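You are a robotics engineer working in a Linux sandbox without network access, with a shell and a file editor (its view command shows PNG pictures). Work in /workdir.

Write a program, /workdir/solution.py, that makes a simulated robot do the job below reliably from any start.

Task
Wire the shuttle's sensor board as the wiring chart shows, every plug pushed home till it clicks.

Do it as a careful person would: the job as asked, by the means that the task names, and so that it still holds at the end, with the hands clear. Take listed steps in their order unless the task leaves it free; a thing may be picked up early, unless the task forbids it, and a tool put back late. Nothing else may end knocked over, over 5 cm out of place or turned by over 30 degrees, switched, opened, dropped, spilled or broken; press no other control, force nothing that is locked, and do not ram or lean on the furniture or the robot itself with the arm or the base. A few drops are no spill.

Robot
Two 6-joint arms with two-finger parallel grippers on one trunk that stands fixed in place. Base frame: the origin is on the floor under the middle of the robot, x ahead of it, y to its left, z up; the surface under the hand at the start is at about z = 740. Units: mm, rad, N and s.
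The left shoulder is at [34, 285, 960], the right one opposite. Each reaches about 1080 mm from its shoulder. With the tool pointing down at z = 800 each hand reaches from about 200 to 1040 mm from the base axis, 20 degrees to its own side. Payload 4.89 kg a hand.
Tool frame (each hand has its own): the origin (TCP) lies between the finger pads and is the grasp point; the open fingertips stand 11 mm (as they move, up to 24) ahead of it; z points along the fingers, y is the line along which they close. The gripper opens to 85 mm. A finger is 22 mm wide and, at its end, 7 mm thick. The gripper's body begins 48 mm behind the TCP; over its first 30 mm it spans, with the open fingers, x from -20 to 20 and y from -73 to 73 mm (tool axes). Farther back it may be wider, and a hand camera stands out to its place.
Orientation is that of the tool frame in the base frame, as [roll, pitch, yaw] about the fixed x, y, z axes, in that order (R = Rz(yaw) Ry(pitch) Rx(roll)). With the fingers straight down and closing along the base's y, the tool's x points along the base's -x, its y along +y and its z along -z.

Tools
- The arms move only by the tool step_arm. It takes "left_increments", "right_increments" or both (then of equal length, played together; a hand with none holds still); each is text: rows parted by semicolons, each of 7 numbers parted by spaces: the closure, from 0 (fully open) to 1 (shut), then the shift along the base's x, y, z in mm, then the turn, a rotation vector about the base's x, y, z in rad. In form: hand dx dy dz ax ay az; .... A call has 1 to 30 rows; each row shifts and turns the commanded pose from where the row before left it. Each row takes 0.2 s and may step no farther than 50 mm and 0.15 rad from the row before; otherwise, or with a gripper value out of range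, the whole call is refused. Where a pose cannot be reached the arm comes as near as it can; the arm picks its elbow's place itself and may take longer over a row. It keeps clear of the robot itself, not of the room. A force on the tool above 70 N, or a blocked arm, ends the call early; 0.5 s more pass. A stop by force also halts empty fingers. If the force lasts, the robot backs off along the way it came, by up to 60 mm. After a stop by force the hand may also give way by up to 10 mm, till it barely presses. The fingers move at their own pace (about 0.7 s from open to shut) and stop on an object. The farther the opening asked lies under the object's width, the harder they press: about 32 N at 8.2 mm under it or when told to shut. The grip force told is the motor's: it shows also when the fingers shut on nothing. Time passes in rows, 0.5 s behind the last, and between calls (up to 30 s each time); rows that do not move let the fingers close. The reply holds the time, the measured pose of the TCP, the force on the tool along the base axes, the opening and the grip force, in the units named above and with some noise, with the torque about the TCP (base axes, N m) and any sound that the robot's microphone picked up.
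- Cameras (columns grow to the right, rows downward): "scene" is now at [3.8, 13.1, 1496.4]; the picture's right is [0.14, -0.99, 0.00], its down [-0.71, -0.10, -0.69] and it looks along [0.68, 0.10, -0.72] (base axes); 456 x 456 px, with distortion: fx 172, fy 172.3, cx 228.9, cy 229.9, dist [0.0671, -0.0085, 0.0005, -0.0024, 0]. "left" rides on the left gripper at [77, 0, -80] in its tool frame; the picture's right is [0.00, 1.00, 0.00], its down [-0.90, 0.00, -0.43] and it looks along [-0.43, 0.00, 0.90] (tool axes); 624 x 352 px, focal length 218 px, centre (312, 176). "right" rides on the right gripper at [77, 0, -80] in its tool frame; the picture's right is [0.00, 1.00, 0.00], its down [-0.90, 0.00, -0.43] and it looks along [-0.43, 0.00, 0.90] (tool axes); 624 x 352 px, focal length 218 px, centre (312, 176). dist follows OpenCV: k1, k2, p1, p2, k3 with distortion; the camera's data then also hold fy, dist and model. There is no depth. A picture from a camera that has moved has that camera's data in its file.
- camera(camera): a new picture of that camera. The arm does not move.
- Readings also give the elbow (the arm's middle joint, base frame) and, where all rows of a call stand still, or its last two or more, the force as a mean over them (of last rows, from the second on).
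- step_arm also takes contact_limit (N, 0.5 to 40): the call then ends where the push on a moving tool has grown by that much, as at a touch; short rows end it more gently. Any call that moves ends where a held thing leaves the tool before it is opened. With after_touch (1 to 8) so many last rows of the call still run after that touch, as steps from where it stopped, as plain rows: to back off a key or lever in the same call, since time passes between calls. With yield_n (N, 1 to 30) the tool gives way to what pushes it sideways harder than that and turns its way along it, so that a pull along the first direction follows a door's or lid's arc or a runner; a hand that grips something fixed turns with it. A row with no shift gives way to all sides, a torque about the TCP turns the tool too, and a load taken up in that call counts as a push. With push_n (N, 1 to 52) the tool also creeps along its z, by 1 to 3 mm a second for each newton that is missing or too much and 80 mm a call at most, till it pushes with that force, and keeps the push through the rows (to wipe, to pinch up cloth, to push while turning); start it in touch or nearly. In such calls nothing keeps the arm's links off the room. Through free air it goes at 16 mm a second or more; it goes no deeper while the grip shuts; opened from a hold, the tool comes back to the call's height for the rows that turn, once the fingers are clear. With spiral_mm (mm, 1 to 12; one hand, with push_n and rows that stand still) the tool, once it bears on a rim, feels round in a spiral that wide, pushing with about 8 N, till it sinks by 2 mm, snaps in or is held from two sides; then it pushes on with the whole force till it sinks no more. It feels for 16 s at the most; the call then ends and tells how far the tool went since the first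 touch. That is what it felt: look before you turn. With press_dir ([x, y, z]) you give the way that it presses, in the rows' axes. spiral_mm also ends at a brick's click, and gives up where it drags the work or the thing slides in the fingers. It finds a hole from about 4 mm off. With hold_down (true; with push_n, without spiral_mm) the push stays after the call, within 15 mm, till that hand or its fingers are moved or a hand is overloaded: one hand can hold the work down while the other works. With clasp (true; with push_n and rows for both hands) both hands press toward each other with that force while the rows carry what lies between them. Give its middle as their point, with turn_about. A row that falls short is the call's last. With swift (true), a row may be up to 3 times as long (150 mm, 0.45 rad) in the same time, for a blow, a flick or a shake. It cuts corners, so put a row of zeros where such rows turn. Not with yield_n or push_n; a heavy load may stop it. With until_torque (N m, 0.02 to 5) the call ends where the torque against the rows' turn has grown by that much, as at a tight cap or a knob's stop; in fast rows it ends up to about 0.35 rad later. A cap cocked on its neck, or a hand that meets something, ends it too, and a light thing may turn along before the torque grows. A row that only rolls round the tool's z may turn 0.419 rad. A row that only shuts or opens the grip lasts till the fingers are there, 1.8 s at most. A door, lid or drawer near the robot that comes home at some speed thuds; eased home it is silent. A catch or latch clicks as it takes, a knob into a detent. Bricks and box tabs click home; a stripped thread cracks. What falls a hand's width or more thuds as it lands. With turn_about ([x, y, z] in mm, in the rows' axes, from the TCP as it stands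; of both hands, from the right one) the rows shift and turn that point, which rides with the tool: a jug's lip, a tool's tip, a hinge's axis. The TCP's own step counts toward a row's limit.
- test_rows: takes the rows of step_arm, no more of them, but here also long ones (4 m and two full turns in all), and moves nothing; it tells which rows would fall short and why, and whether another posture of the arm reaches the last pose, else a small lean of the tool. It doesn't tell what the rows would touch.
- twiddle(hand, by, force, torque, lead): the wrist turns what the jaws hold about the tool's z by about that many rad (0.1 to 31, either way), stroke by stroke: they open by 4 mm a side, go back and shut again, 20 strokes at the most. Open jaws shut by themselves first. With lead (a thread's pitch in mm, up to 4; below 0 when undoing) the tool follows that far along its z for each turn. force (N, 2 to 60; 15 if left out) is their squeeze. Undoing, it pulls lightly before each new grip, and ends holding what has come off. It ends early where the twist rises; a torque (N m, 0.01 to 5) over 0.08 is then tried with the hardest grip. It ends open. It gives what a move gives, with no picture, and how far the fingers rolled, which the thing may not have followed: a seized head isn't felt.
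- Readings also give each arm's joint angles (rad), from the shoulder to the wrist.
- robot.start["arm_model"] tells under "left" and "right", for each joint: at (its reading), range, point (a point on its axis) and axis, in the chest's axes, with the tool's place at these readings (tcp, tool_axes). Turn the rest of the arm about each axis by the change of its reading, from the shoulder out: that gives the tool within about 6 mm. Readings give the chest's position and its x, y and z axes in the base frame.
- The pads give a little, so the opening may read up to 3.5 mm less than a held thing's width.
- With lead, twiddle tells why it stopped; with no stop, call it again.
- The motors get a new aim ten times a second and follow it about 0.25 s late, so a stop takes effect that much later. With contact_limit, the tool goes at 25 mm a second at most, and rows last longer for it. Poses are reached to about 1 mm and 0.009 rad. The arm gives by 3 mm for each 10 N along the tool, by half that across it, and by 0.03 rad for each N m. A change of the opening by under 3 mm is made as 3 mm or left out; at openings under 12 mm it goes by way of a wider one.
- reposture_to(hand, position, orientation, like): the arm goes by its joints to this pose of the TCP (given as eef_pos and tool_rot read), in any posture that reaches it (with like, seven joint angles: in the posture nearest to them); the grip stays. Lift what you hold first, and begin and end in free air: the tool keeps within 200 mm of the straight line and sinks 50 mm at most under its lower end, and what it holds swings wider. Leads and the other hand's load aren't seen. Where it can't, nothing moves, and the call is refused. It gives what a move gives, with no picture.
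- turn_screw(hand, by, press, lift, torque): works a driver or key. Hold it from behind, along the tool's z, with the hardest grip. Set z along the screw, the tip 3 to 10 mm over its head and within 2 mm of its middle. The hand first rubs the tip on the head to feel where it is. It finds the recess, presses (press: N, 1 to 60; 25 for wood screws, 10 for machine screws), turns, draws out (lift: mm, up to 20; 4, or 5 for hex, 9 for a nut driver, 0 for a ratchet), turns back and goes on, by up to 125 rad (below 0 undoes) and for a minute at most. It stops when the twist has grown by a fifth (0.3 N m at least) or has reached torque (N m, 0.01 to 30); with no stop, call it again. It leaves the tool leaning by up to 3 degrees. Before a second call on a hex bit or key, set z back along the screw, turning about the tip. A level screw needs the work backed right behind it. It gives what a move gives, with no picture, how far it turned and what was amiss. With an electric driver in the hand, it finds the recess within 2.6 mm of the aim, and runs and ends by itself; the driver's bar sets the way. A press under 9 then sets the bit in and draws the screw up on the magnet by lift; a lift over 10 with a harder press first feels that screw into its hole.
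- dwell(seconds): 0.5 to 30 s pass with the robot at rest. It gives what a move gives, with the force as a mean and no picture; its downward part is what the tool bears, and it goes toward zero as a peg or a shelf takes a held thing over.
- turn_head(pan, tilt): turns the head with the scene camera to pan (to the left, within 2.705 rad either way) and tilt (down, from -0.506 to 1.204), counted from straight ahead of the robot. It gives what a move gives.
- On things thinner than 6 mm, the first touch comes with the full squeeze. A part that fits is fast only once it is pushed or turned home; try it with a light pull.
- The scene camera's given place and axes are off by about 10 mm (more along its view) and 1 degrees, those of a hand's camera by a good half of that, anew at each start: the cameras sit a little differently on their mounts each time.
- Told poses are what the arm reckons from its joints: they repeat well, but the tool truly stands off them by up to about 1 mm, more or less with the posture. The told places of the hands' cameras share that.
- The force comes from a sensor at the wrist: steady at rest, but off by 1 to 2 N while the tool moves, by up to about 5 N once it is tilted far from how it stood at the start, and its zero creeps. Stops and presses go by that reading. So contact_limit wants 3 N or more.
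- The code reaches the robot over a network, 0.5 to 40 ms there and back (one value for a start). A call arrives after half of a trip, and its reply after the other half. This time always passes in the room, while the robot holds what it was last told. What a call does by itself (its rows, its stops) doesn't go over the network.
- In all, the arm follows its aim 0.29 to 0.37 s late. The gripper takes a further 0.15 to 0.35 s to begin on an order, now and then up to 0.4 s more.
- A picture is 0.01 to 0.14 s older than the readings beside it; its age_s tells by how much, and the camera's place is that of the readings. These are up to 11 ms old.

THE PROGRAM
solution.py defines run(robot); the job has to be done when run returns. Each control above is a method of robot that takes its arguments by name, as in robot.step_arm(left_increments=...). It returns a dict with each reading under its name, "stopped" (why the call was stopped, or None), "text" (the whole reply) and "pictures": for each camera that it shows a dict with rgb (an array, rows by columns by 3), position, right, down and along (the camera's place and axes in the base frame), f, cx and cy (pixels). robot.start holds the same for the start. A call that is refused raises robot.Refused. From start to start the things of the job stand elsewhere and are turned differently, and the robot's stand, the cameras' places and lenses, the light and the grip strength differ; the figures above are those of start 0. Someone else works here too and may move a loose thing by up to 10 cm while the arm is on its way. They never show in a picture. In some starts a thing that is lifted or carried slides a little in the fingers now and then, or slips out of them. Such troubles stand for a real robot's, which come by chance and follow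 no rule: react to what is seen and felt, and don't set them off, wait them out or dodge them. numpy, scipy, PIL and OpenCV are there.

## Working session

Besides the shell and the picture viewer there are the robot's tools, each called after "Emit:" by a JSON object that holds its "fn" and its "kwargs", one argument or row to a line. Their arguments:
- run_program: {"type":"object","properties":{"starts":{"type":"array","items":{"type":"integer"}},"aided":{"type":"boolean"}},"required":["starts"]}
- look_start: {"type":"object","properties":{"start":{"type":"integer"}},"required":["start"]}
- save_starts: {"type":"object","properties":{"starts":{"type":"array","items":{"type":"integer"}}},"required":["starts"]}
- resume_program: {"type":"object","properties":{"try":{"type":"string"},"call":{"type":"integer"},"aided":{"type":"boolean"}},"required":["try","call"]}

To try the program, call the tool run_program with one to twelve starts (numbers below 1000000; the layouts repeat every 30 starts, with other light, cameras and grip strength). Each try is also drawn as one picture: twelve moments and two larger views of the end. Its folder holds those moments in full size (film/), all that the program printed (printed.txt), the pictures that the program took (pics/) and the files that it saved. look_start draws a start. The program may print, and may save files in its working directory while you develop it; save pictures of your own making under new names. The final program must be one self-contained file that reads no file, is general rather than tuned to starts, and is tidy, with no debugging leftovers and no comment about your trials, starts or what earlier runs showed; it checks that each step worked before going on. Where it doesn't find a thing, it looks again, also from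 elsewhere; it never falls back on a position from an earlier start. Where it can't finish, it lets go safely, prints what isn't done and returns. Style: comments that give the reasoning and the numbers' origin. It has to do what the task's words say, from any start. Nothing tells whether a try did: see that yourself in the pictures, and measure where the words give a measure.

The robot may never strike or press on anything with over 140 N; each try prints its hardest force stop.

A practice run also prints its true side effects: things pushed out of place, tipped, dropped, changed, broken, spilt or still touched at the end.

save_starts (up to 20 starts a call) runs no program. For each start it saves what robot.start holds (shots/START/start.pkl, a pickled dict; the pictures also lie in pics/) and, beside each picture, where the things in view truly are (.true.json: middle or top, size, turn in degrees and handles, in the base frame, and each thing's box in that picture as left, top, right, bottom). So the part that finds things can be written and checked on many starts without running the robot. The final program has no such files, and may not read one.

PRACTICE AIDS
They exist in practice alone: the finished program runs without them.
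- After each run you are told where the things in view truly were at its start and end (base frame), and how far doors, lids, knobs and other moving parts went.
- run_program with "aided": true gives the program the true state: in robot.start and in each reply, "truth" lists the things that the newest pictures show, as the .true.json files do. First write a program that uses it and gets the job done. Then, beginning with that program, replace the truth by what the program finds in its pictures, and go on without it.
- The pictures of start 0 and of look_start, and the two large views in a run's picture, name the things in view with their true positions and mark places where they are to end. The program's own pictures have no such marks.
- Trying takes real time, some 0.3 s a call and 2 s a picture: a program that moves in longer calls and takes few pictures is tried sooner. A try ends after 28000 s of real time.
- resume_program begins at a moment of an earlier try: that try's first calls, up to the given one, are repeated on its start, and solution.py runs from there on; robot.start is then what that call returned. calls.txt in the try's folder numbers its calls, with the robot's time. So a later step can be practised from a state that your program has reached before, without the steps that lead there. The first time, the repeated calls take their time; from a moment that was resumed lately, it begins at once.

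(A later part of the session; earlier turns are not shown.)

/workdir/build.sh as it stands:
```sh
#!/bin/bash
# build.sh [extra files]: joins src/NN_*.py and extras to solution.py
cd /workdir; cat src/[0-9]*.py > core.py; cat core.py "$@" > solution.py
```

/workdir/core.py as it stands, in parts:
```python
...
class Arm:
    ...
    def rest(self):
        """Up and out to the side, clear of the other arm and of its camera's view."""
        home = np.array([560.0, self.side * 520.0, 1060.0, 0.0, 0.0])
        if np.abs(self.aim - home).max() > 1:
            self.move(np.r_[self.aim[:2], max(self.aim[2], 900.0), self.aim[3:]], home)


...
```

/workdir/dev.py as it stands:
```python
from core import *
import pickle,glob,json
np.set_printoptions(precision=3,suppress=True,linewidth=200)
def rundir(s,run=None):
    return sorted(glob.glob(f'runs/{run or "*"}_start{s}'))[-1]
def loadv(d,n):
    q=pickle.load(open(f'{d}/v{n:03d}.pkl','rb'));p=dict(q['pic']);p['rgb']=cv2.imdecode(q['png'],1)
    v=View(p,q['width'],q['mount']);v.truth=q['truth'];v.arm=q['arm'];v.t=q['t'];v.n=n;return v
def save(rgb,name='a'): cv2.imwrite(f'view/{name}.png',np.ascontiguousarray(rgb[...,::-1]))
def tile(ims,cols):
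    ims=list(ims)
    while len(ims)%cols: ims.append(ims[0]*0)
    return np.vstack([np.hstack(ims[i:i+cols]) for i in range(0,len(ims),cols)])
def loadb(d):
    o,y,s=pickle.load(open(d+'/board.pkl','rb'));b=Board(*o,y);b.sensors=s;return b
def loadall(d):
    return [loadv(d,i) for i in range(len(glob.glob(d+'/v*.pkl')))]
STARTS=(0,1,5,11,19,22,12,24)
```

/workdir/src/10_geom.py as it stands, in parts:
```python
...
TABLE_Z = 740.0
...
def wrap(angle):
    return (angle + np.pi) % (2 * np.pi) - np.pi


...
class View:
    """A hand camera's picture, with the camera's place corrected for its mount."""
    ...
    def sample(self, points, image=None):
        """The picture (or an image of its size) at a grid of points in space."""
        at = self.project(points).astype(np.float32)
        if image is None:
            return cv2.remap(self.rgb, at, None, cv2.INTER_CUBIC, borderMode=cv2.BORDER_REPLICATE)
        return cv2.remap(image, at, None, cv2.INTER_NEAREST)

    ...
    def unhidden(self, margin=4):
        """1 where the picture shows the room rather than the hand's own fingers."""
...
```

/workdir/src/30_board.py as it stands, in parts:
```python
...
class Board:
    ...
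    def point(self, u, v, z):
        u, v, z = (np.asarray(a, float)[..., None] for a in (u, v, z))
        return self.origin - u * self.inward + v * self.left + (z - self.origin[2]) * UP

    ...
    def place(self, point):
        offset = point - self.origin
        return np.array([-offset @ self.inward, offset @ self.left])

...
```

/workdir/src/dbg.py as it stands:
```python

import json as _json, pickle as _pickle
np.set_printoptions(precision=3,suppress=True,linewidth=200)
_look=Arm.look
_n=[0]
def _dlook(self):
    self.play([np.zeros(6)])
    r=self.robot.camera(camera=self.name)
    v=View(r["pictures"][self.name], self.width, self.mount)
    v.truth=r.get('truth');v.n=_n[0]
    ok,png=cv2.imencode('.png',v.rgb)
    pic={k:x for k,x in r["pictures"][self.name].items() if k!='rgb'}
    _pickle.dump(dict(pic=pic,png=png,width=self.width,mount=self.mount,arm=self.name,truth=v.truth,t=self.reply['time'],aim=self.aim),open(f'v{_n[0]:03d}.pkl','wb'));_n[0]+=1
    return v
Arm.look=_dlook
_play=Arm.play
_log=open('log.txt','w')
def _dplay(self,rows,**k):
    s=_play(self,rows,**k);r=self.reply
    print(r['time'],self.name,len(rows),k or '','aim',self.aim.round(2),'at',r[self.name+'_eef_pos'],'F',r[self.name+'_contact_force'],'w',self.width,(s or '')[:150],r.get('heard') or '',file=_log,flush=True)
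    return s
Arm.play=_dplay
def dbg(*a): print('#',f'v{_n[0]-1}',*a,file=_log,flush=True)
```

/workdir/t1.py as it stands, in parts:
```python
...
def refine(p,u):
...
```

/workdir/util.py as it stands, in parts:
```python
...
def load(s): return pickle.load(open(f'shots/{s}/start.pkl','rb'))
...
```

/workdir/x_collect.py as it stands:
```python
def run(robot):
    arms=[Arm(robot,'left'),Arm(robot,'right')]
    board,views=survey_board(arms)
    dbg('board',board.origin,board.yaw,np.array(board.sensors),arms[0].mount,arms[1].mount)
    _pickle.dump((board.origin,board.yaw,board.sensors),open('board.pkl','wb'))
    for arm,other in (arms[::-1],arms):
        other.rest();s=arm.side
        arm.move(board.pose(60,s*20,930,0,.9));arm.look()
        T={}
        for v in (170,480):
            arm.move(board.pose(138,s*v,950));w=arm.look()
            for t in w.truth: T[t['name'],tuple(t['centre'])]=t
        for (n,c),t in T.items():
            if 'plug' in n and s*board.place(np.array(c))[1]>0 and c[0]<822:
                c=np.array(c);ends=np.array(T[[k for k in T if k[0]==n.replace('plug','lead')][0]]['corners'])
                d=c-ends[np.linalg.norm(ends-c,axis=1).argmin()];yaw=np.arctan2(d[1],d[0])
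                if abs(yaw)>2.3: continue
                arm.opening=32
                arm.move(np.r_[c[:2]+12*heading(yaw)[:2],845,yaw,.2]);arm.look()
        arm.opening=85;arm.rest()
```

View /workdir/view/a.png

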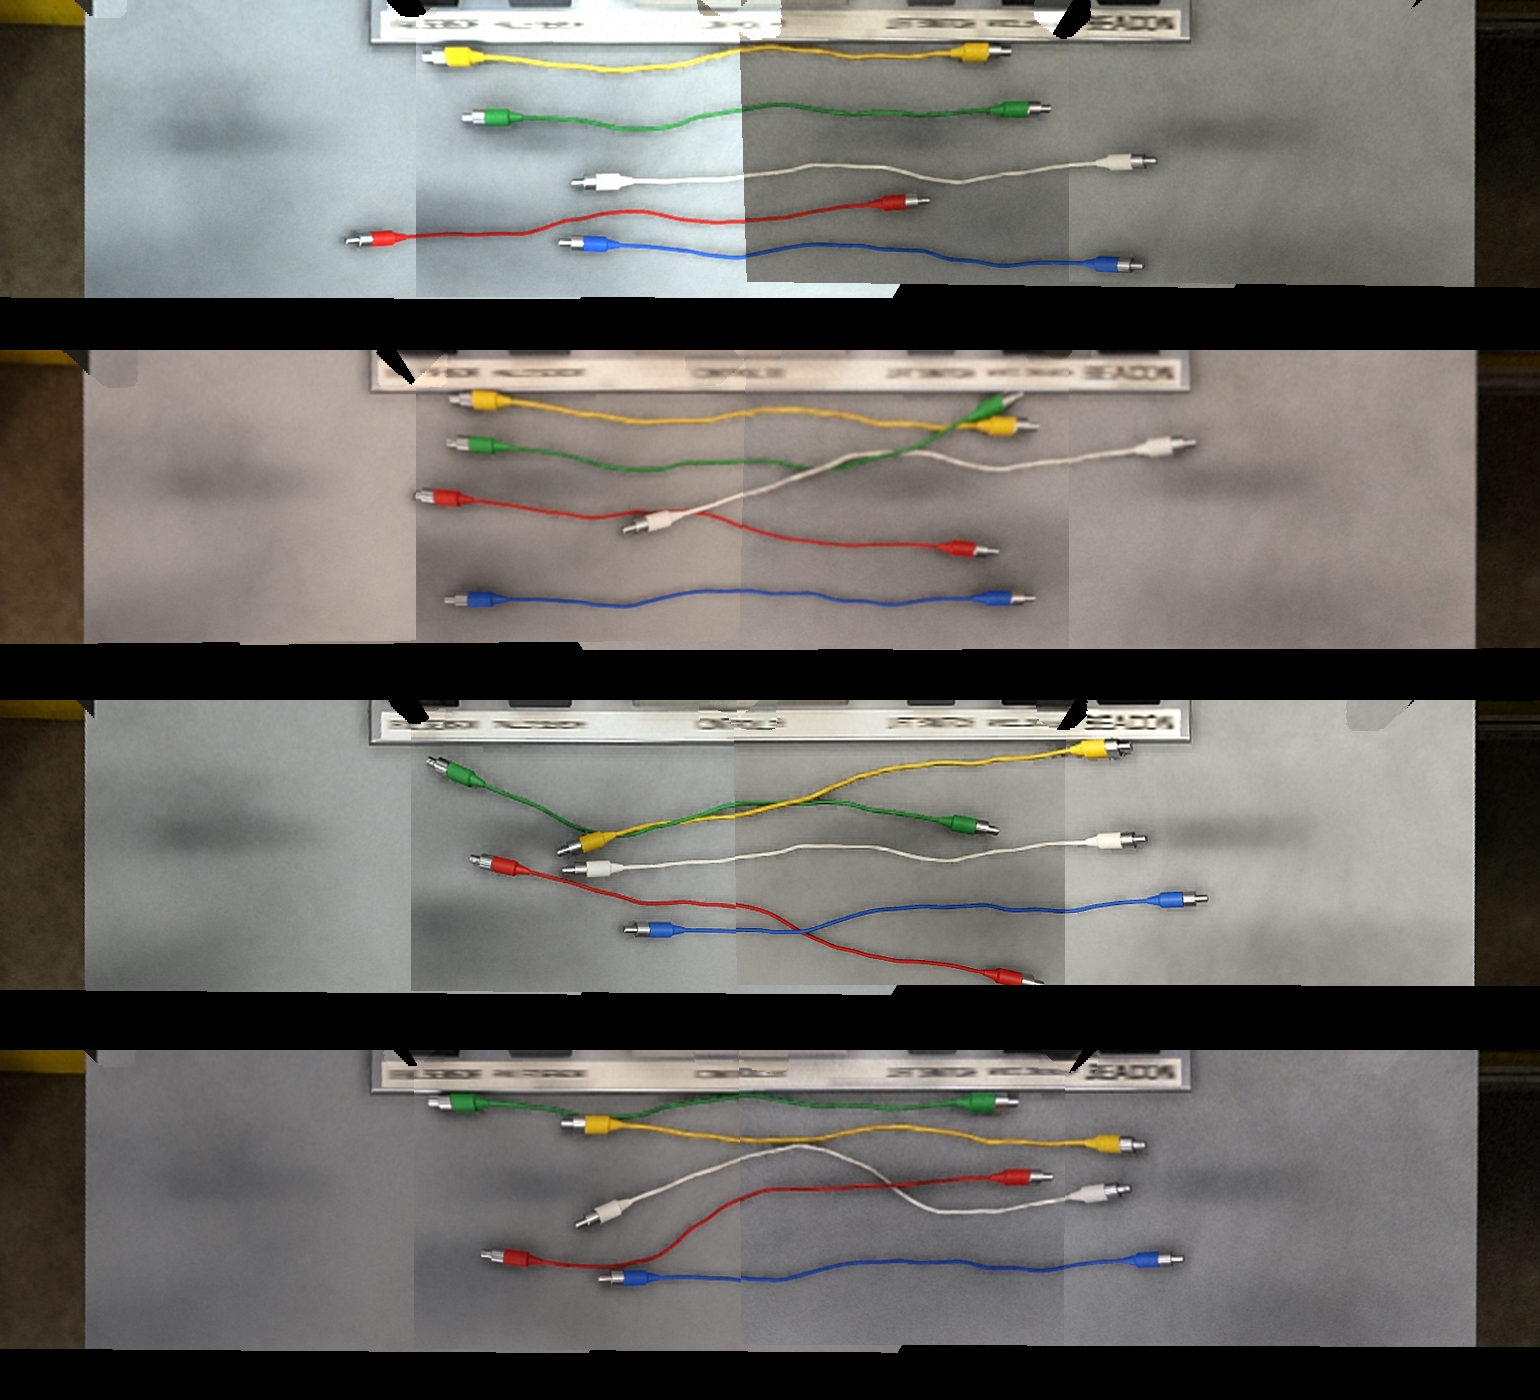

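View /workdir/view/b.png

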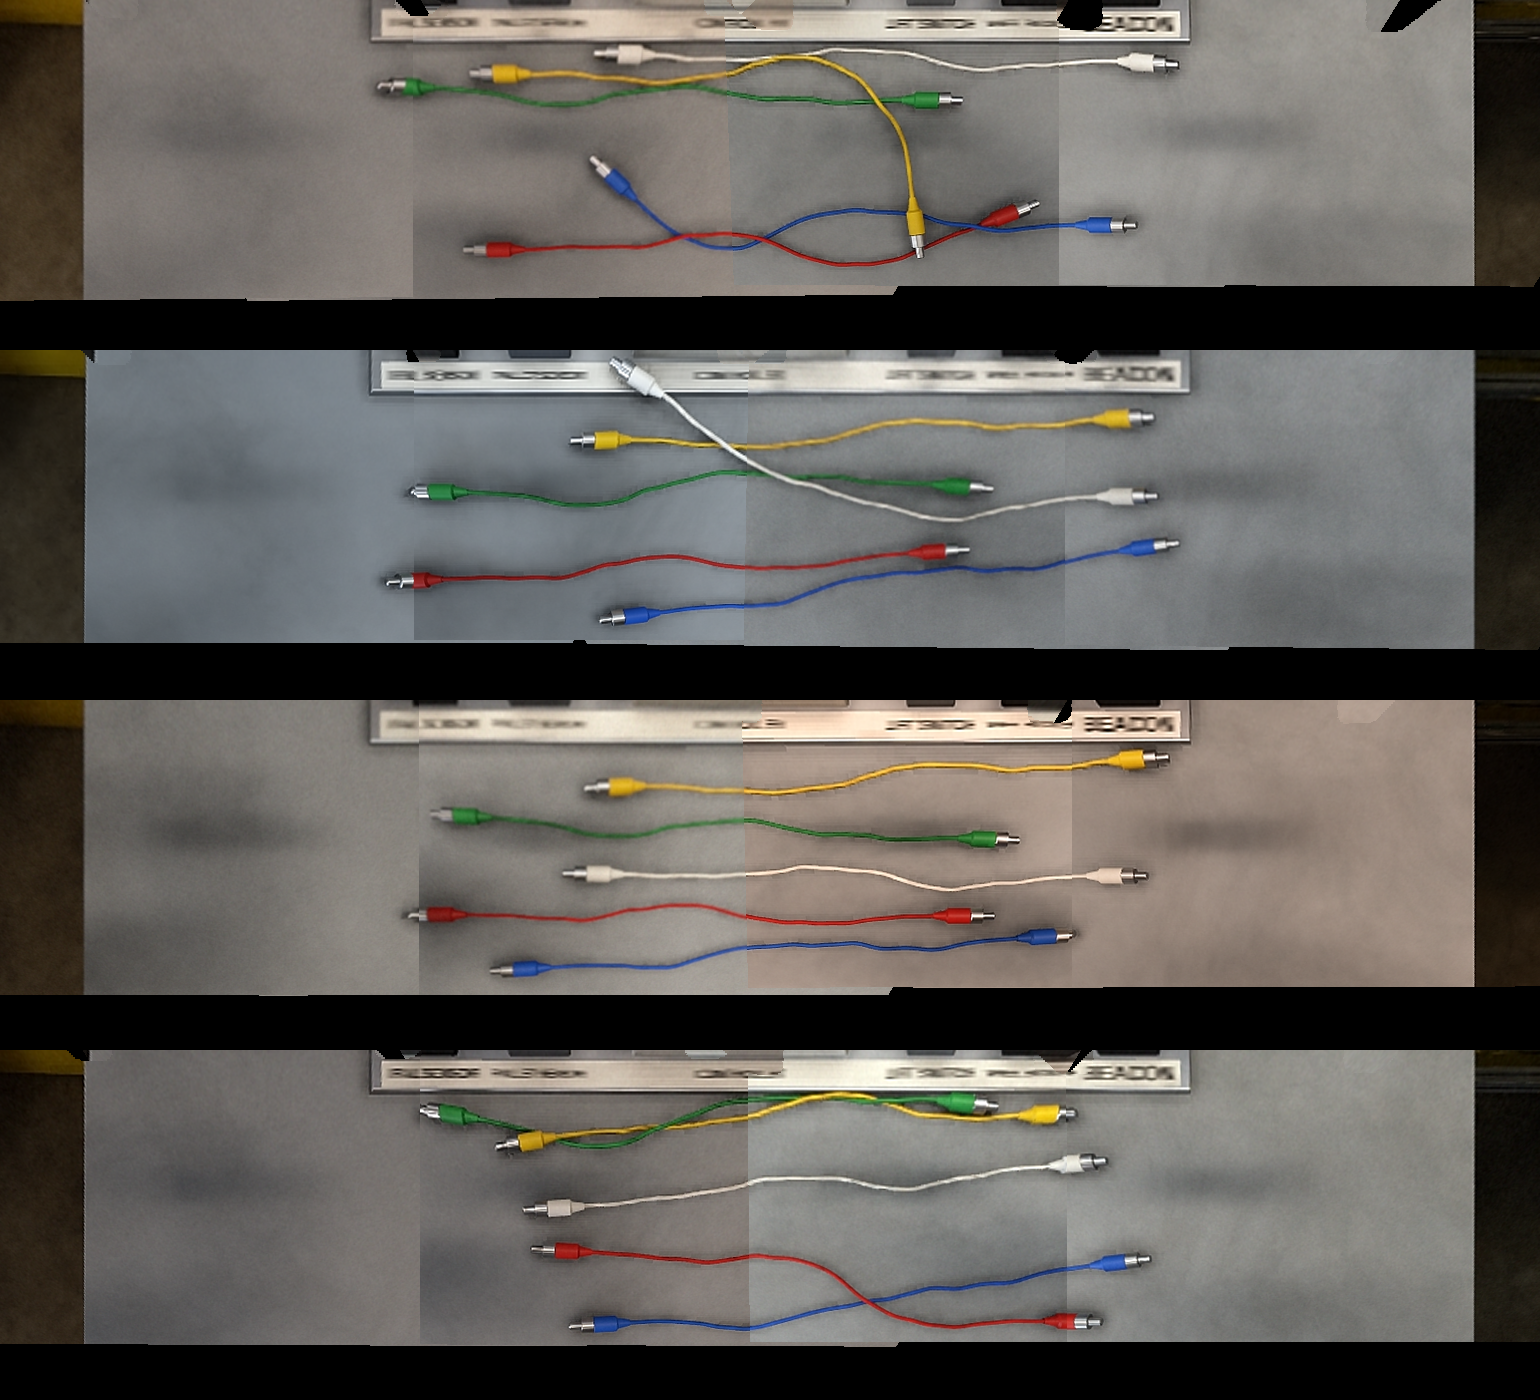

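```bash
cd /workdir && cat > t2.py <<'E'
from dev import *
ims=[]
for s in STARTS:
    d=rundir(s,'009');b=loadb(d);V=loadall(d)[13:]
    for v in V:
        if abs(v.tcp[2]-845)<5:
            t=min((t for t in v.truth if 'plug' in t['name']),key=lambda t:np.linalg.norm(np.array(t['centre'][:2])-v.tcp[:2]))
            if 'white' in t['name']: ims.append(v.rgb[:260,182:442])
save(tile(ims,7))
import pickle
for s in range(30):
    st=pickle.load(open(f'shots/{s}/start.pkl','rb'))
    o=[]
    for c in ('left','right'):
        v=View(st['pictures'][c],85,np.zeros(6))
        x,y=np.mgrid[600:850:4,-500:500:4];g=np.dstack([x,y,x*0+740]).astype(float)
        ok=v.sample(g,v.unhidden())>0
        p=v.sample(g)[ok]
        o.append((np.median(p,0),np.percentile(p.min(1),90)) if len(p) else None)
    print(s,o)
E
python t2.py
```

```text
0 [(array([230., 246., 249.]), np.float64(248.0)), (array([149., 148., 140.]), np.float64(150.0))]
1 [(array([180., 165., 156.]), np.float64(166.0)), (array([176., 163., 156.]), np.float64(166.0))]
2 [(array([138., 138., 135.]), np.float64(145.0)), (array([159., 157., 153.]), np.float64(165.0))]
3 [(array([158., 153., 144.]), np.float64(154.0)), (array([178., 177., 168.]), np.float64(178.0))]
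4 [(array([152., 153., 156.]), np.float64(168.0)), (array([178., 177., 178.]), np.float64(192.0))]
5 [(array([197., 200., 197.]), np.float64(208.0)), (array([167., 165., 159.]), np.float64(168.0))]
6 [(array([212., 204., 193.]), np.float64(199.0)), (array([148., 148., 143.]), np.float64(150.0))]
7 [(array([202., 191., 178.]), np.float64(195.0)), (array([200., 190., 178.]), np.float64(196.0))]
8 [(array([163., 158., 156.]), np.float64(165.0)), (array([148., 146., 143.]), np.float64(154.0))]
9 [(array([191., 200., 195.]), np.float64(206.0)), (array([207., 197., 183.]), np.float64(194.0))]
10 [(array([127., 119., 114.]), np.float64(125.0)), (array([134., 128., 122.]), np.float64(134.0))]
11 [(array([139., 134., 133.]), np.float64(139.0)), (array([137., 135., 140.]), np.float64(145.0))]
12 [(array([165., 160., 153.]), np.float64(162.0)), (array([166., 148., 136.]), np.float64(146.0))]
13 [(array([151., 148., 145.]), np.float64(155.0)), (array([140., 137., 135.]), np.float64(148.0))]
14 [(array([168., 162., 150.]), np.float64(164.0)), (array([167., 154., 139.]), np.float64(154.0))]
15 [(array([146., 143., 139.]), np.float64(149.0)), (array([173., 172., 170.]), np.float64(192.0))]
16 [(array([216., 207., 200.]), np.float64(208.0)), (array([179., 183., 183.]), np.float64(193.0))]
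17 [(array([162., 155., 149.]), np.float64(158.0)), (array([167., 153., 144.]), np.float64(151.0))]
18 [(array([138., 148., 150.]), np.float64(152.0)), (array([138., 139., 137.]), np.float64(148.0))]
19 [(array([146., 136., 128.]), np.float64(136.0)), (array([143., 141., 138.]), np.float64(145.0))]
20 [(array([196., 190., 177.]), np.float64(186.0)), (array([188., 182., 171.]), np.float64(181.0))]
21 [(array([179., 170., 167.]), np.float64(176.0)), (array([139., 135., 135.]), np.float64(149.0))]
22 [(array([153., 162., 169.]), np.float64(163.0)), (array([127., 130., 131.]), np.float64(134.0))]
23 [(array([143., 137., 135.]), np.float64(143.0)), (array([142., 146., 139.]), np.float64(149.0))]
24 [(array([151., 143., 136.]), np.float64(144.0)), (array([165., 165., 161.]), np.float64(170.0))]
25 [(array([116., 112., 108.]), np.float64(120.0)), (array([122., 117., 105.]), np.float64(115.0))]
26 [(array([161., 157., 157.]), np.float64(165.0)), (array([166., 164., 164.]), np.float64(174.0))]
27 [(array([124., 122., 124.]), np.float64(128.0)), (array([122., 120., 122.]), np.float64(132.0))]
28 [(array([189., 172., 159.]), np.float64(169.0)), (array([144., 141., 137.]), np.float64(147.0))]
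29 [(array([218., 206., 198.]), np.float64(208.0)), (array([191., 188., 184.]), np.float64(205.0))]
```

View /workdir/view/a.png

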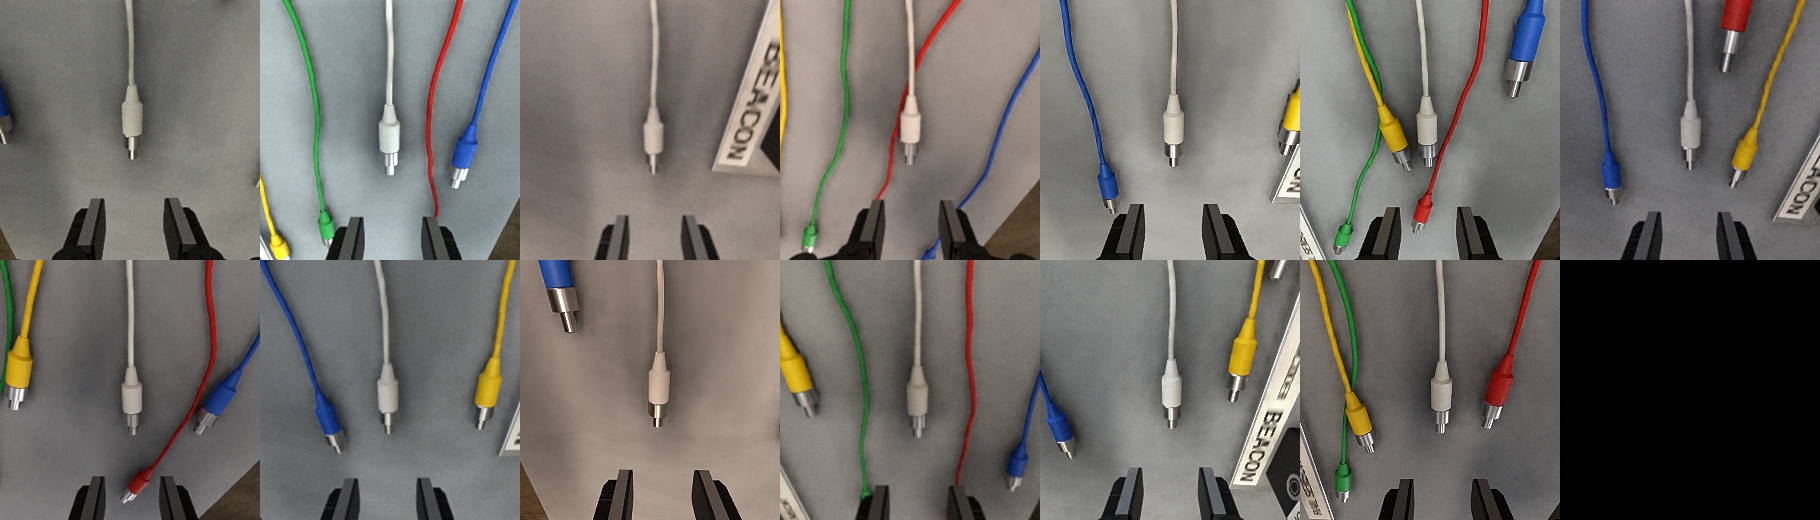

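```bash
cd /workdir && cat > t2.py <<'E'
from dev import *
from collections import defaultdict
R=defaultdict(list)
for s in STARTS:
    d=rundir(s,'009');b=loadb(d);V=loadall(d)[13:]
    for w in V:
        if w.tool[2,2]>-.9: continue
        u,v=np.mgrid[50:280:4,600:-680:-4].astype(float);g=b.point(u,v,740)
        ok=w.sample(g,w.unhidden())>0
        tab=np.median(w.sample(g)[ok],0)
        leads={t['name'].split()[0]:np.array(t['corners']) for t in w.truth if 'lead' in t['name']}
        for t in w.truth:
            if 'plug' not in t['name']: continue
            c=np.array(t['centre']);k=t['name'].split()[0]
            if k not in leads: continue
            e=leads[k];dd=c-e[np.linalg.norm(e-c,axis=1).argmin()];dd/=np.linalg.norm(dd)
            p=(c-6*dd+np.linspace(-5,5,5)[:,None]*dd)[None]
            if np.linalg.norm((c-w.origin)[:2])>1.0*(w.origin[2]-c[2]) or not w.sample(p,w.unhidden()).all(): continue
            col=w.sample(p)[0].mean(0)/tab
            x=np.array([col[0]-(col[1]+col[2])/2,(col[1]-col[2])*.866])
            R[k].append([np.arctan2(x[1],x[0]),np.hypot(*x)/col.max(),np.hypot(*x),col.max(),col.min()])
for k,r in R.items(): print(k,len(r));print(np.percentile(r,[0,5,50,95,100],axis=0).T)
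E
python t2.py
```

```text
blue 58
[[-2.44  -2.413 -2.395 -2.371 -2.355]
 [ 0.53   0.573  0.636  0.693  0.72 ]
 [ 0.525  0.57   0.769  0.879  0.913]
 [ 0.815  0.922  1.198  1.422  1.479]
 [ 0.171  0.222  0.327  0.485  0.549]]
yellow 45
[[0.818 0.822 0.847 0.956 0.968]
 [0.616 0.698 0.762 0.805 0.813]
 [0.989 1.003 1.261 1.422 1.481]
 [1.313 1.395 1.628 1.835 1.965]
 [0.148 0.193 0.289 0.372 0.579]]
green 47
[[2.167 2.195 2.239 2.278 2.296]
 [0.445 0.475 0.549 0.611 0.628]
 [0.45  0.475 0.556 0.629 0.647]
 [0.786 0.826 1.025 1.15  1.166]
 [0.255 0.278 0.427 0.514 0.554]]
white 51
[[-2.271  0.126  0.677  2.223  2.992]
 [ 0.005  0.011  0.046  0.086  0.101]
 [ 0.008  0.018  0.071  0.14   0.16 ]
 [ 1.244  1.256  1.569  1.754  1.92 ]
 [ 1.148  1.173  1.508  1.693  1.773]]
red 56
[[0.004 0.02  0.036 0.048 0.056]
 [0.636 0.661 0.752 0.828 0.844]
 [0.68  0.743 0.908 1.065 1.114]
 [0.896 1.015 1.22  1.437 1.5  ]
 [0.154 0.182 0.287 0.427 0.495]]
```

```bash
cd /workdir && cat > src/40_table.py <<'E'


# ---------------------------------------------------------------- the leads on the table

# Hue (rad, red = 0) and depth of each lead's colour, measured relative to the grey table.
HUES = {"red": (0.03, 0.80), "yellow": (0.87, 1.10), "green": (2.24, 0.50), "blue": (-2.40, 0.65)}
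COLOURS = (*HUES, "white")

# A plug, measured in close pictures, along its axis from the middle of its coloured body.
PLUG_RADIUS, CORD_RADIUS = 8.0, 2.25
PLUG_TIP, PLUG_COLLAR, PLUG_BODY, PLUG_TAIL = 35.0, 24.0, 12.0, -24.0
LEAD_LENGTH = 515.0         # between the two bodies, as a lead lies after a pull
PLATE_EDGE = 31.0           # u of the edge of the board's base plate
PLATE_OVERHANG = 60.0       # of the plate beyond the outermost sockets
PLATE_HEIGHT = 8.0


def chroma(rgb):
    """Colour as a complex number: its angle is the hue, its size the distance from grey."""
    return rgb @ np.exp(2j * np.pi * np.arange(3) / 3)


def colour_shares(rgb):
    """For each coloured lead, how much (0 to 1) of each white-balanced pixel it may fill."""
    tint = chroma(rgb)
    return {colour: (np.clip(np.abs(tint) / depth, 0, 1)
                     * (np.abs(wrap(np.angle(tint) - hue)) < 0.35)).astype(np.float32)
            for colour, (hue, depth) in HUES.items()}


def plug_outline(a):
    """The radius of a plug and its cord at a mm along it."""
    return np.interp(a, [PLUG_TAIL, -PLUG_BODY - 1, -PLUG_BODY, PLUG_COLLAR, PLUG_COLLAR + 1, PLUG_TIP, PLUG_TIP + 1],
                     [CORD_RADIUS, 5.5, PLUG_RADIUS, PLUG_RADIUS, 4.0, 4.0, -2.0])


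class Spot:
    """A place on the table (u, v) with a direction (yaw from the board's inward direction)."""

    def __init__(self, u, v, yaw, score=0.0):
        self.u, self.v, self.yaw, self.score = u, v, wrap(yaw), score

    def at(self, along, across=0.0):
        """The (u, v) of points given along the direction and to the left of it."""
        s, c = np.sin(self.yaw), np.cos(self.yaw)
        return self.u - c * along + s * across, self.v + s * along + c * across

    def distance(self, other):
        return np.hypot(self.u - other.u, self.v - other.v)


class Table:
    """The table from above at a cell a mm, pieced from views: where each colour lies, and the plugs."""

    U, V = np.mgrid[-20:360, -800:800].astype(float)

    def __init__(self, board, views):
        self.board = board
        self.plate = ((self.U < PLATE_EDGE + 2) & (self.V < board.sensors[0] + PLATE_OVERHANG)
                      & (self.V > board.sensors[-1] - PLATE_OVERHANG))
        self.shares = {colour: np.zeros(self.U.shape, np.float32) for colour in COLOURS}
        self.bare = np.zeros(self.U.shape, bool)
        # Seen from any side, a round plug is centred on where its axis lies.
        grid = board.point(self.U, self.V, TABLE_Z + PLUG_RADIUS)
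        nearest = np.full(self.U.shape, np.inf)
        for view in views:
            # Beyond 55 degrees from the vertical a plug's outline is smeared too far.
            distance = np.linalg.norm(grid - view.origin, axis=2)
            seen = ((view.sample(grid, view.unhidden()) > 0)
                    & (distance < 1.75 * (view.origin[2] - TABLE_Z)))
            shares, bare = self.classify(view.sample(grid), seen & ~self.plate)
            better = seen & (distance < nearest)
            nearest[better], self.bare[better] = distance[better], bare[better]
            for colour in COLOURS:
                self.shares[colour][better] = shares[colour][better]
        self.seen = np.isfinite(nearest)
        self.plugs = {colour: self.find_plugs(colour) for colour in COLOURS}

    @staticmethod
    def classify(rgb, ground):
        """Each colour's share of each cell, and where the table's top is, in one view from above."""
        rgb = cv2.GaussianBlur(rgb.astype(np.float32), (0, 0), 0.8)
        # The floor is far darker than the table, which fills most of the rest.
        light = rgb[ground].mean(1)
        grey = np.median(rgb[ground][light > 0.65 * np.percentile(light, 85)], axis=0)
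        level = (rgb / grey).min(2)
        # The hand shades the table unevenly, so white is judged against a median over 45 mm.
        plain = ground & (level > 0.5)
        rows, columns = ndimage.distance_transform_edt(~plain, return_distances=False, return_indices=True)
        filled = np.clip(100 * level[rows, columns], 0, 255).astype(np.uint8)
        background = cv2.medianBlur(filled, 45) / 100
        shares = colour_shares(rgb / grey)
        # White is some 35 % brighter than the table, unless the picture's range ends before that.
        contrast = np.clip(255 / grey.max() - background, 0.12, 0.35 * background)
        shares["white"] = (np.clip((level - background) / contrast, 0, 1) * ground).astype(np.float32)
        return shares, plain & (np.abs(chroma(rgb / grey)) < 0.15)

    def read(self, layer, u, v):
        cells = np.broadcast_arrays(u - self.U[0, 0], v - self.V[0, 0])
        return ndimage.map_coordinates(layer, cells, output=np.float32, order=1, prefilter=False)

    def find_plugs(self, colour):
        """The best two matches of a plug's coloured outline, from left to right."""
        share = self.shares[colour]
        a, b = (x.ravel() for x in np.mgrid[-44:46:1.5, -13.5:14:1.5])
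        outline = np.clip(0.5 + (plug_outline(a) - np.abs(b)) / 3, 0, 1)
        metal = np.clip(0.5 + (a - PLUG_BODY) / 3, 0, 1)
        # Metal has no colour, but it may shine as bright as white does.
        keep = (outline * metal < 0.1) | (colour != "white")
        a, b, pattern = a[keep], b[keep], (outline * (1 - metal))[keep]
        pattern = (pattern - pattern.mean()) / np.linalg.norm(pattern - pattern.mean())

        def mismatch(x):
            values = self.read(share, *Spot(*x).at(a, b))
            return -(values @ pattern) / (np.linalg.norm(values - values.mean()) + 1.0)

        blobs, found = cv2.blur(share, (13, 13)), []
        for _ in range(5):
            cell = np.unravel_index(blobs.argmax(), blobs.shape)
            if blobs[cell] < 0.4:
                break
            blob = Spot(self.U[cell], self.V[cell], 0.0)
            blobs[np.hypot(self.U - blob.u, self.V - blob.v) < 22] = 0
            start = min((np.r_[Spot(blob.u, blob.v, yaw).at(along), yaw]
                         for yaw in np.arange(-np.pi, np.pi, 0.2) for along in (-10, -3, 4)), key=mismatch)
            fit = optimize.minimize(mismatch, start, method="Nelder-Mead", options={
                "initial_simplex": start + np.vstack([np.zeros(3), np.diag([2, 2, 0.1])]), "xatol": 0.02})
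            found.append(Spot(*fit.x, score=-fit.fun))
        plugs = []
        for spot in sorted(found, key=lambda spot: -spot.score):
            whole = self.read(self.seen, *spot.at(np.array([PLUG_TAIL, 0, PLUG_COLLAR]))).all()
            if spot.score > 0.6 and whole and all(spot.distance(plug) > 25 for plug in plugs):
                plugs.append(spot)
        return sorted(plugs[:2], key=lambda spot: -spot.v)
E
./build.sh src/dbg.py x_collect.py
cat >> dev.py <<'E'
def truth_plugs(truth,b):
    leads={t['name'].split()[0]:np.array(t['corners']) for t in truth if 'lead' in t['name']}
    o=[]
    for t in truth:
        if 'plug' not in t['name']: continue
        c=np.array(t['centre']);k=t['name'].split()[0]
        if k not in leads: continue
        e=leads[k];dd=c-e[np.linalg.norm(e-c,axis=1).argmin()];dd/=np.linalg.norm(dd)
        o.append((k,Spot(*b.place(c-5*dd),np.arctan2(dd[1],dd[0])-b.yaw),c[2]))
    return o
PAL=dict(red=(255,40,40),yellow=(255,220,0),green=(0,200,0),blue=(60,90,255),white=(255,255,255))
def draw(T):
    im=np.zeros(T.U.shape+(3,),np.float32)+40*T.seen[...,None]+30*T.bare[...,None]
    for k,s in T.shares.items(): im+=s[...,None]*np.array(PAL[k])*.75
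    im=np.clip(im,0,255).astype(np.uint8)
    for k,ps in T.plugs.items():
        for p in ps:
            P=lambda a:(int(round(p.at(a)[1]-T.V[0,0])),int(round(p.at(a)[0]-T.U[0,0])))
            cv2.line(im,P(0),P(35),(255,0,255),1);cv2.circle(im,P(0),2,(0,0,0),-1)
    return np.ascontiguousarray(im[:,::-1])
E
cat > t2.py <<'E'
from dev import *
import time
out=[]
for s in STARTS:
    d=rundir(s,'009');b=loadb(d);V=loadall(d)[13:]
    M=[v for v in V if abs(v.tcp[2]-950)<5]
    t0=time.time();T=Table(b,M);out.append(draw(T)[:340])
    tr={}
    for w in M:
        for k,p,z in truth_plugs(w.truth,b): tr[k,round(p.u),round(p.v)]=(k,p,z)
    line=[]
    for k,ps in T.plugs.items():
        for p in ps:
            q=min((q for kk,q,z in tr.values() if kk==k),key=p.distance)
            line.append(f'{k[0]}{p.score:.2f}/{p.distance(q):.1f}/{wrap(p.yaw-q.yaw):.2f}')
    print(s,round(time.time()-t0,1),len(line),' '.join(line))
    line=[]
    for w in V:
        if abs(w.tcp[2]-845)<5:
            k,q,z=min(truth_plugs(w.truth,b),key=lambda t:np.linalg.norm(b.place(w.tcp)-[t[1].u,t[1].v]))
            ps=Table(b,[w]).plugs[k]
            if not ps: line.append(k+' NONE');continue
            p=min(ps,key=q.distance);dd=np.array([p.u-q.u,p.v-q.v])
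            line.append(f'{k[0]}{p.score:.2f}/{dd@[-np.cos(q.yaw),np.sin(q.yaw)]:.1f},{dd@[np.sin(q.yaw),np.cos(q.yaw)]:.1f}/{wrap(p.yaw-q.yaw):.2f}')
    print('   ',' '.join(line))
save(np.vstack(out[:4]),'a');save(np.vstack(out[4:]),'b')
E
python t2.py
```

```text
0 1.4 10 r0.91/2.5/0.03 r0.92/0.8/0.01 y0.87/0.7/-0.04 y0.89/0.7/0.04 g0.90/0.9/-0.02 g0.91/0.5/-0.00 b0.92/1.8/0.02 b0.92/2.7/-0.00 w0.91/1.3/-0.01 w0.90/1.3/0.02
    b0.91/1.5,-0.4/0.00 g0.91/1.2,-1.1/-0.02 w0.89/0.9,-0.9/0.01 r0.91/1.9,-0.2/0.01 b0.91/2.1,1.0/0.02 g0.91/1.8,1.1/0.00 w0.90/2.3,1.2/0.01 r0.90/2.4,1.0/0.02
1 1.4 10 r0.91/2.7/-0.04 r0.91/0.7/0.02 y0.88/2.6/-0.05 y0.87/2.3/0.04 g0.90/2.4/-0.03 g0.84/5.5/-0.04 b0.91/2.1/-0.00 b0.91/0.8/0.00 w0.91/1.8/-0.01 w0.84/4.5/-3.11
    b0.90/2.1,0.2/0.01 w0.91/0.9,0.7/0.01 r0.91/1.9,0.1/0.02 b0.91/2.5,-0.9/-0.00 g0.91/2.0,-0.9/-0.01 w0.90/1.2,-0.5/-0.01 r0.91/2.2,-1.0/-0.03
5 1.4 10 r0.92/1.1/-0.02 r0.90/1.8/0.03 y0.90/1.5/-0.04 y0.88/3.4/0.02 g0.90/2.4/-0.01 g0.91/2.0/0.03 b0.92/1.9/0.02 b0.92/1.5/0.02 w0.89/0.5/0.01 w0.87/2.6/0.03
    b0.90/2.2,0.1/0.01 g0.91/0.7,0.3/0.01 w0.88/1.8,0.1/0.00 r0.91/1.6,0.4/0.01 b0.90/2.1,-0.5/0.02 y0.91/2.6,-1.1/-0.03 w0.90/1.5,-0.6/0.01 r0.91/2.4,-0.8/-0.02
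11 1.5 10 r0.92/0.7/-0.00 r0.90/2.4/0.03 y0.89/2.2/-0.04 y0.90/3.5/0.01 g0.89/0.8/-0.04 g0.89/2.1/0.03 b0.92/1.3/-0.01 b0.92/2.9/0.00 w0.91/0.7/0.02 w0.91/2.0/0.03
    b0.91/0.7,0.2/-0.00 y0.91/1.2,-0.8/-0.02 w0.91/0.8,-0.4/-0.00 r0.91/1.2,-0.0/0.00 b0.91/2.1,-0.3/-0.02 w0.84/-0.3,-0.4/-3.11 r0.91/1.7,-0.9/-0.01
19 1.5 10 r0.92/1.4/0.01 r0.87/2.1/-0.02 y0.89/0.6/-0.01 y0.92/0.9/-0.01 g0.88/4.0/-0.01 g0.91/0.4/0.03 b0.91/1.6/-0.01 b0.92/2.8/0.01 w0.76/106.9/3.14 w0.87/1.7/0.04
    b0.91/1.8,-1.6/0.01 g0.91/1.2,-1.7/0.01 r0.87/2.4,-1.2/-0.02 b0.90/1.7,0.7/-0.00 g0.91/2.0,1.5/0.01 r0.91/2.1,1.7/0.01
22 1.5 9 r0.89/4.9/0.01 r0.92/0.9/-0.01 y0.91/1.7/-0.03 y0.90/2.0/0.03 g0.91/1.0/-0.03 g0.91/0.5/-0.00 b0.92/3.3/0.02 b0.92/2.0/0.00 w0.91/1.7/0.02
    b0.91/1.6,-0.3/-0.00 g0.91/1.9,-0.5/-0.02 w0.90/0.6,-0.7/0.01 r0.91/2.6,-0.7/-0.01 b0.91/0.9,1.9/0.02 y0.91/1.2,1.2/-0.01 g0.91/0.5,1.4/-0.02 r0.91/0.4,1.7/0.02
12 1.4 10 r0.89/2.1/-0.02 r0.92/0.4/0.01 y0.89/2.4/-0.03 y0.90/2.8/0.02 g0.88/1.3/-0.03 g0.91/0.3/0.01 b0.92/0.7/0.02 b0.91/1.8/-0.01 w0.90/0.5/0.01 w0.89/2.5/0.02
    b0.90/1.5,-0.2/0.00 g0.91/1.0,-0.2/-0.00 w0.89/0.4,-0.3/0.01 r0.91/2.0,-0.1/0.01 b0.90/1.8,-0.5/0.02 y0.91/1.2,0.0/0.01 g0.90/1.2,-0.3/-0.01 w0.87/2.4,0.2/0.04 r0.91/2.5,-0.6/-0.01
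24 1.6 10 r0.92/0.9/-0.02 r0.91/4.1/-0.00 y0.90/0.3/-0.05 y0.89/0.5/0.02 g0.89/2.3/-0.04 g0.88/2.2/0.02 b0.92/1.1/-0.01 b0.92/3.2/0.02 w0.90/0.6/-0.00 w0.82/89.1/-3.13
    b0.91/0.6,-0.3/0.02 w0.90/0.7,-0.9/0.01 r0.90/0.8,-0.0/0.01 b0.91/3.2,0.2/-0.02 y0.91/2.4,0.1/-0.02 w0.90/2.1,0.6/0.01 r0.91/2.9,0.5/-0.01
```

View /workdir/view/a.png

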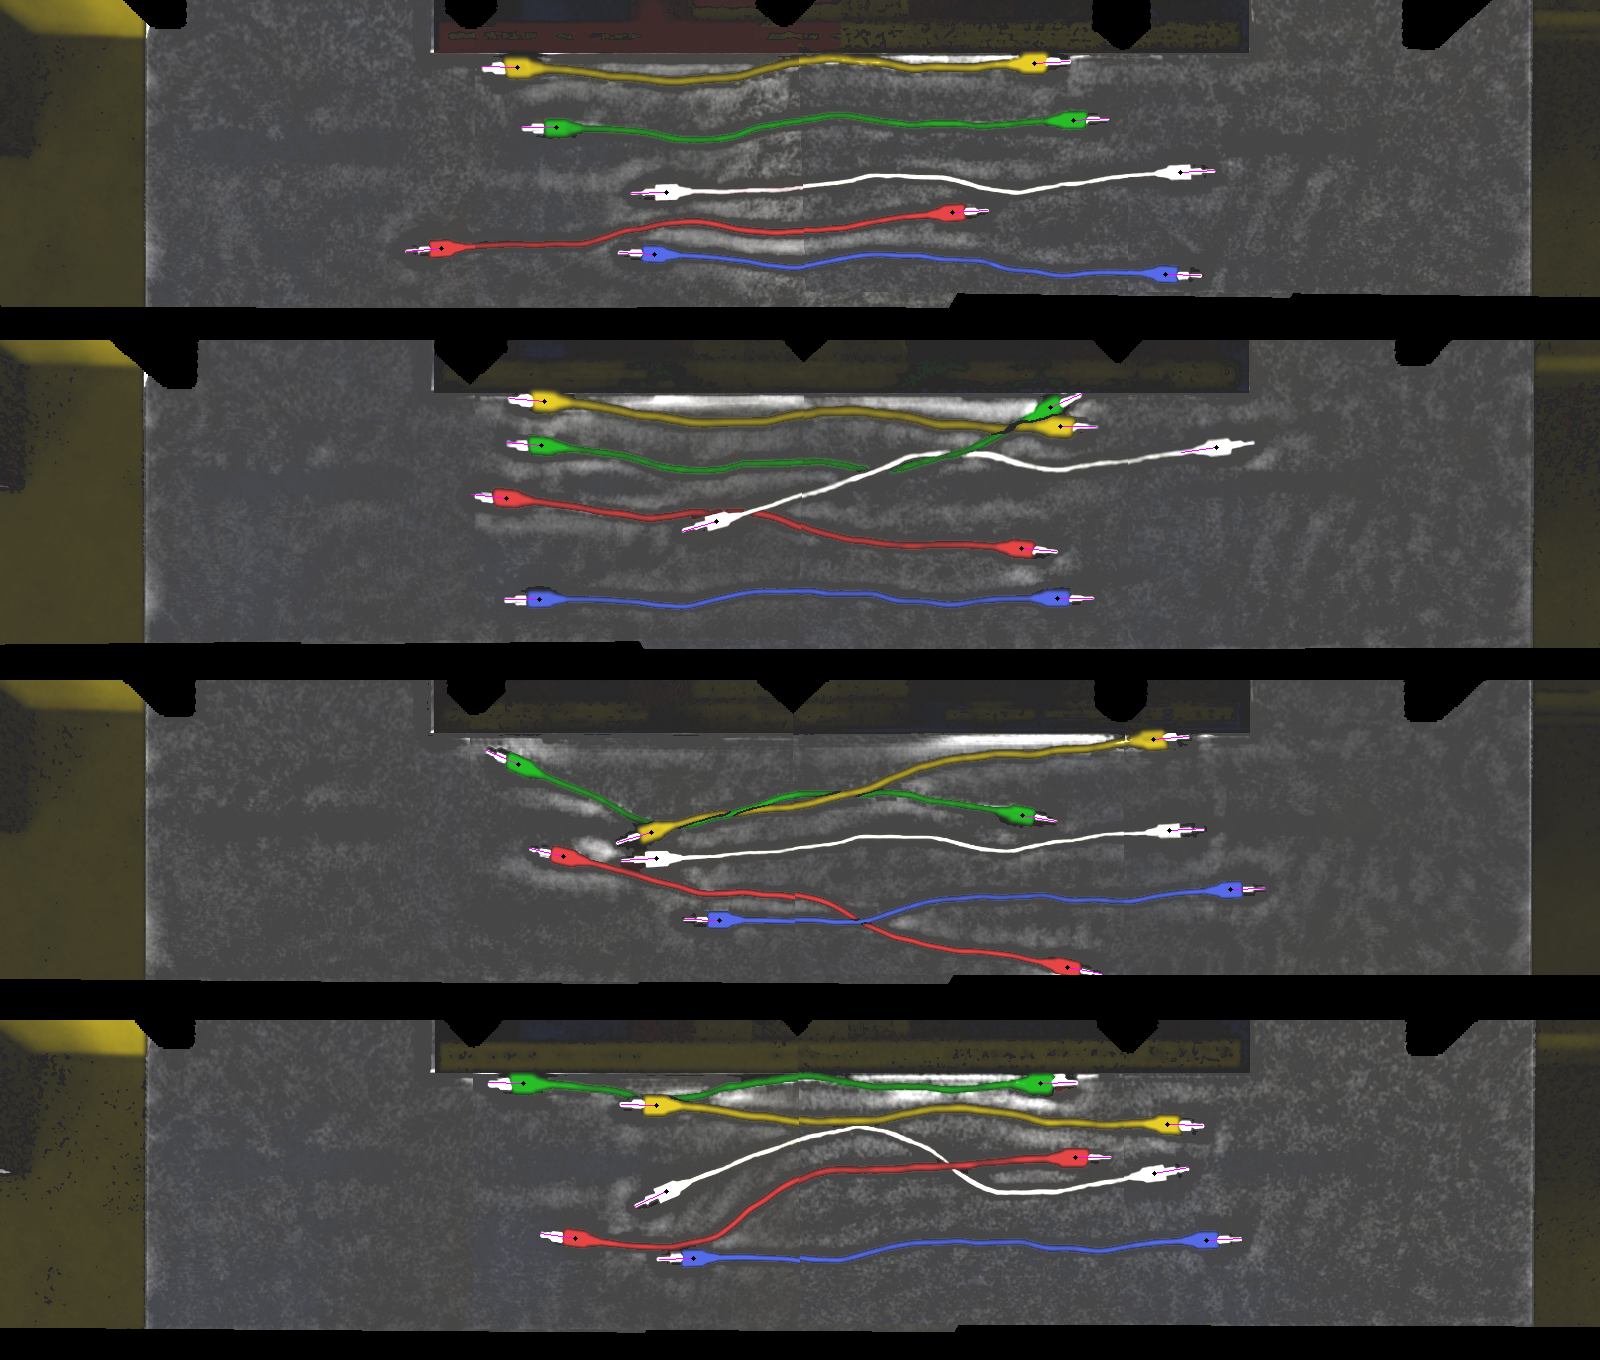

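```bash
cd /workdir && python - <<'E'
s=open('src/40_table.py').read()
old=s[s.index("        level = (rgb / grey).min(2)"):s.index("    def read(self")]
new='''        rgb /= grey
        level, tinted = rgb.min(2), np.abs(chroma(rgb)) > 0.2
        plain = ground & (level > 0.5) & ~tinted
        # The hand shades the table unevenly, so white is judged against a median over 45 mm,
        # with the coloured leads and their shadows painted over.
        weight = ndimage.binary_erosion(plain, iterations=4).astype(np.float32)
        smooth = (cv2.blur(level * weight, (61, 61)) + 0.01) / (cv2.blur(weight, (61, 61)) + 0.01)
        background = cv2.medianBlur(np.clip(100 * np.where(weight > 0, level, smooth), 1, 255).astype(np.uint8), 45) / 100
        # White is some 35 % brighter than the table, unless the picture's range ends before that.
        contrast = np.clip(255 / grey.max() - background, 0.12, 0.35 * background)
        shares = colour_shares(rgb)
        shares["white"] = (np.clip(1.2 * (level - background) / contrast - 0.2, 0, 1) * ground).astype(np.float32)
        return shares, plain

'''
s=s.replace(old,new)
old=s[s.index("            start = min((np.r_[Spot(blob.u"):s.index("        plugs = []\n")]
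new='''            rough = min((np.r_[Spot(blob.u, blob.v, yaw).at(along), yaw]
                         for yaw in np.arange(-np.pi, np.pi, 0.2) for along in (-10, -3, 4)), key=mismatch)
            found.append(max((refine(rough), refine(rough + [0, 0, np.pi])),
                             key=lambda spot: spot.score + 0.3 * cord_behind(spot)))
'''
s=s.replace(old,new)
s=s.replace('''        blobs, found = cv2''','''        def refine(start):
            simplex = start + np.vstack([np.zeros(3), np.diag([2, 2, 0.1])])
            fit = optimize.minimize(mismatch, start, method="Nelder-Mead",
                                    options={"initial_simplex": simplex, "xatol": 0.02})
            return Spot(*fit.x, score=-fit.fun)

        def cord_behind(spot):
            """A shining pin looks much like a white tail, but only the tail has a cord behind it."""
            return self.read(share, *spot.at(*np.mgrid[-70:-44:2, -12:13])).max(1).mean()

        blobs, found = cv2''')
s=s.replace("PLATE_EDGE + 2)","PLATE_EDGE + 4)")
open('src/40_table.py','w').write(s)
E
./build.sh src/dbg.py x_collect.py; python t2.py | grep -o -E '^[0-9]+ [0-9.]+ [0-9]+|w[0-9][^ ]*|[a-z]+ NONE' | tr '\n' ' '
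```

```text
0 1.7 10 w0.91/1.3/-0.01 w0.89/1.3/0.02 w0.88/1.0,-1.0/0.01 w0.90/3.0,1.1/0.00 1 1.4 10 w0.89/1.9/-0.01 w0.92/2.3/0.03 w0.90/1.1,0.7/0.01 w0.91/1.9,-0.3/-0.01 5 1.5 10 w0.89/0.3/0.01 w0.85/2.8/0.04 w0.86/2.2,0.1/0.00 w0.81/2.7,-0.0/0.03 11 1.8 10 w0.91/0.8/0.02 w0.90/1.9/0.03 w0.90/0.8,-0.5/-0.00 w0.91/1.5,-0.3/0.03 19 1.7 10 w0.91/0.9/-0.04 w0.91/1.1/0.04 22 1.5 9 w0.90/1.7/0.02 w0.90/0.8,-0.8/0.01 12 1.5 10 w0.91/0.6/0.00 w0.88/2.6/0.03 w0.88/0.5,-0.3/0.00 w0.85/2.9,0.4/0.04 24 1.5 10 w0.91/0.8/0.01 w0.90/2.2/0.02 w0.90/0.7,-1.1/0.01 w0.91/2.4,0.7/0.01 
```

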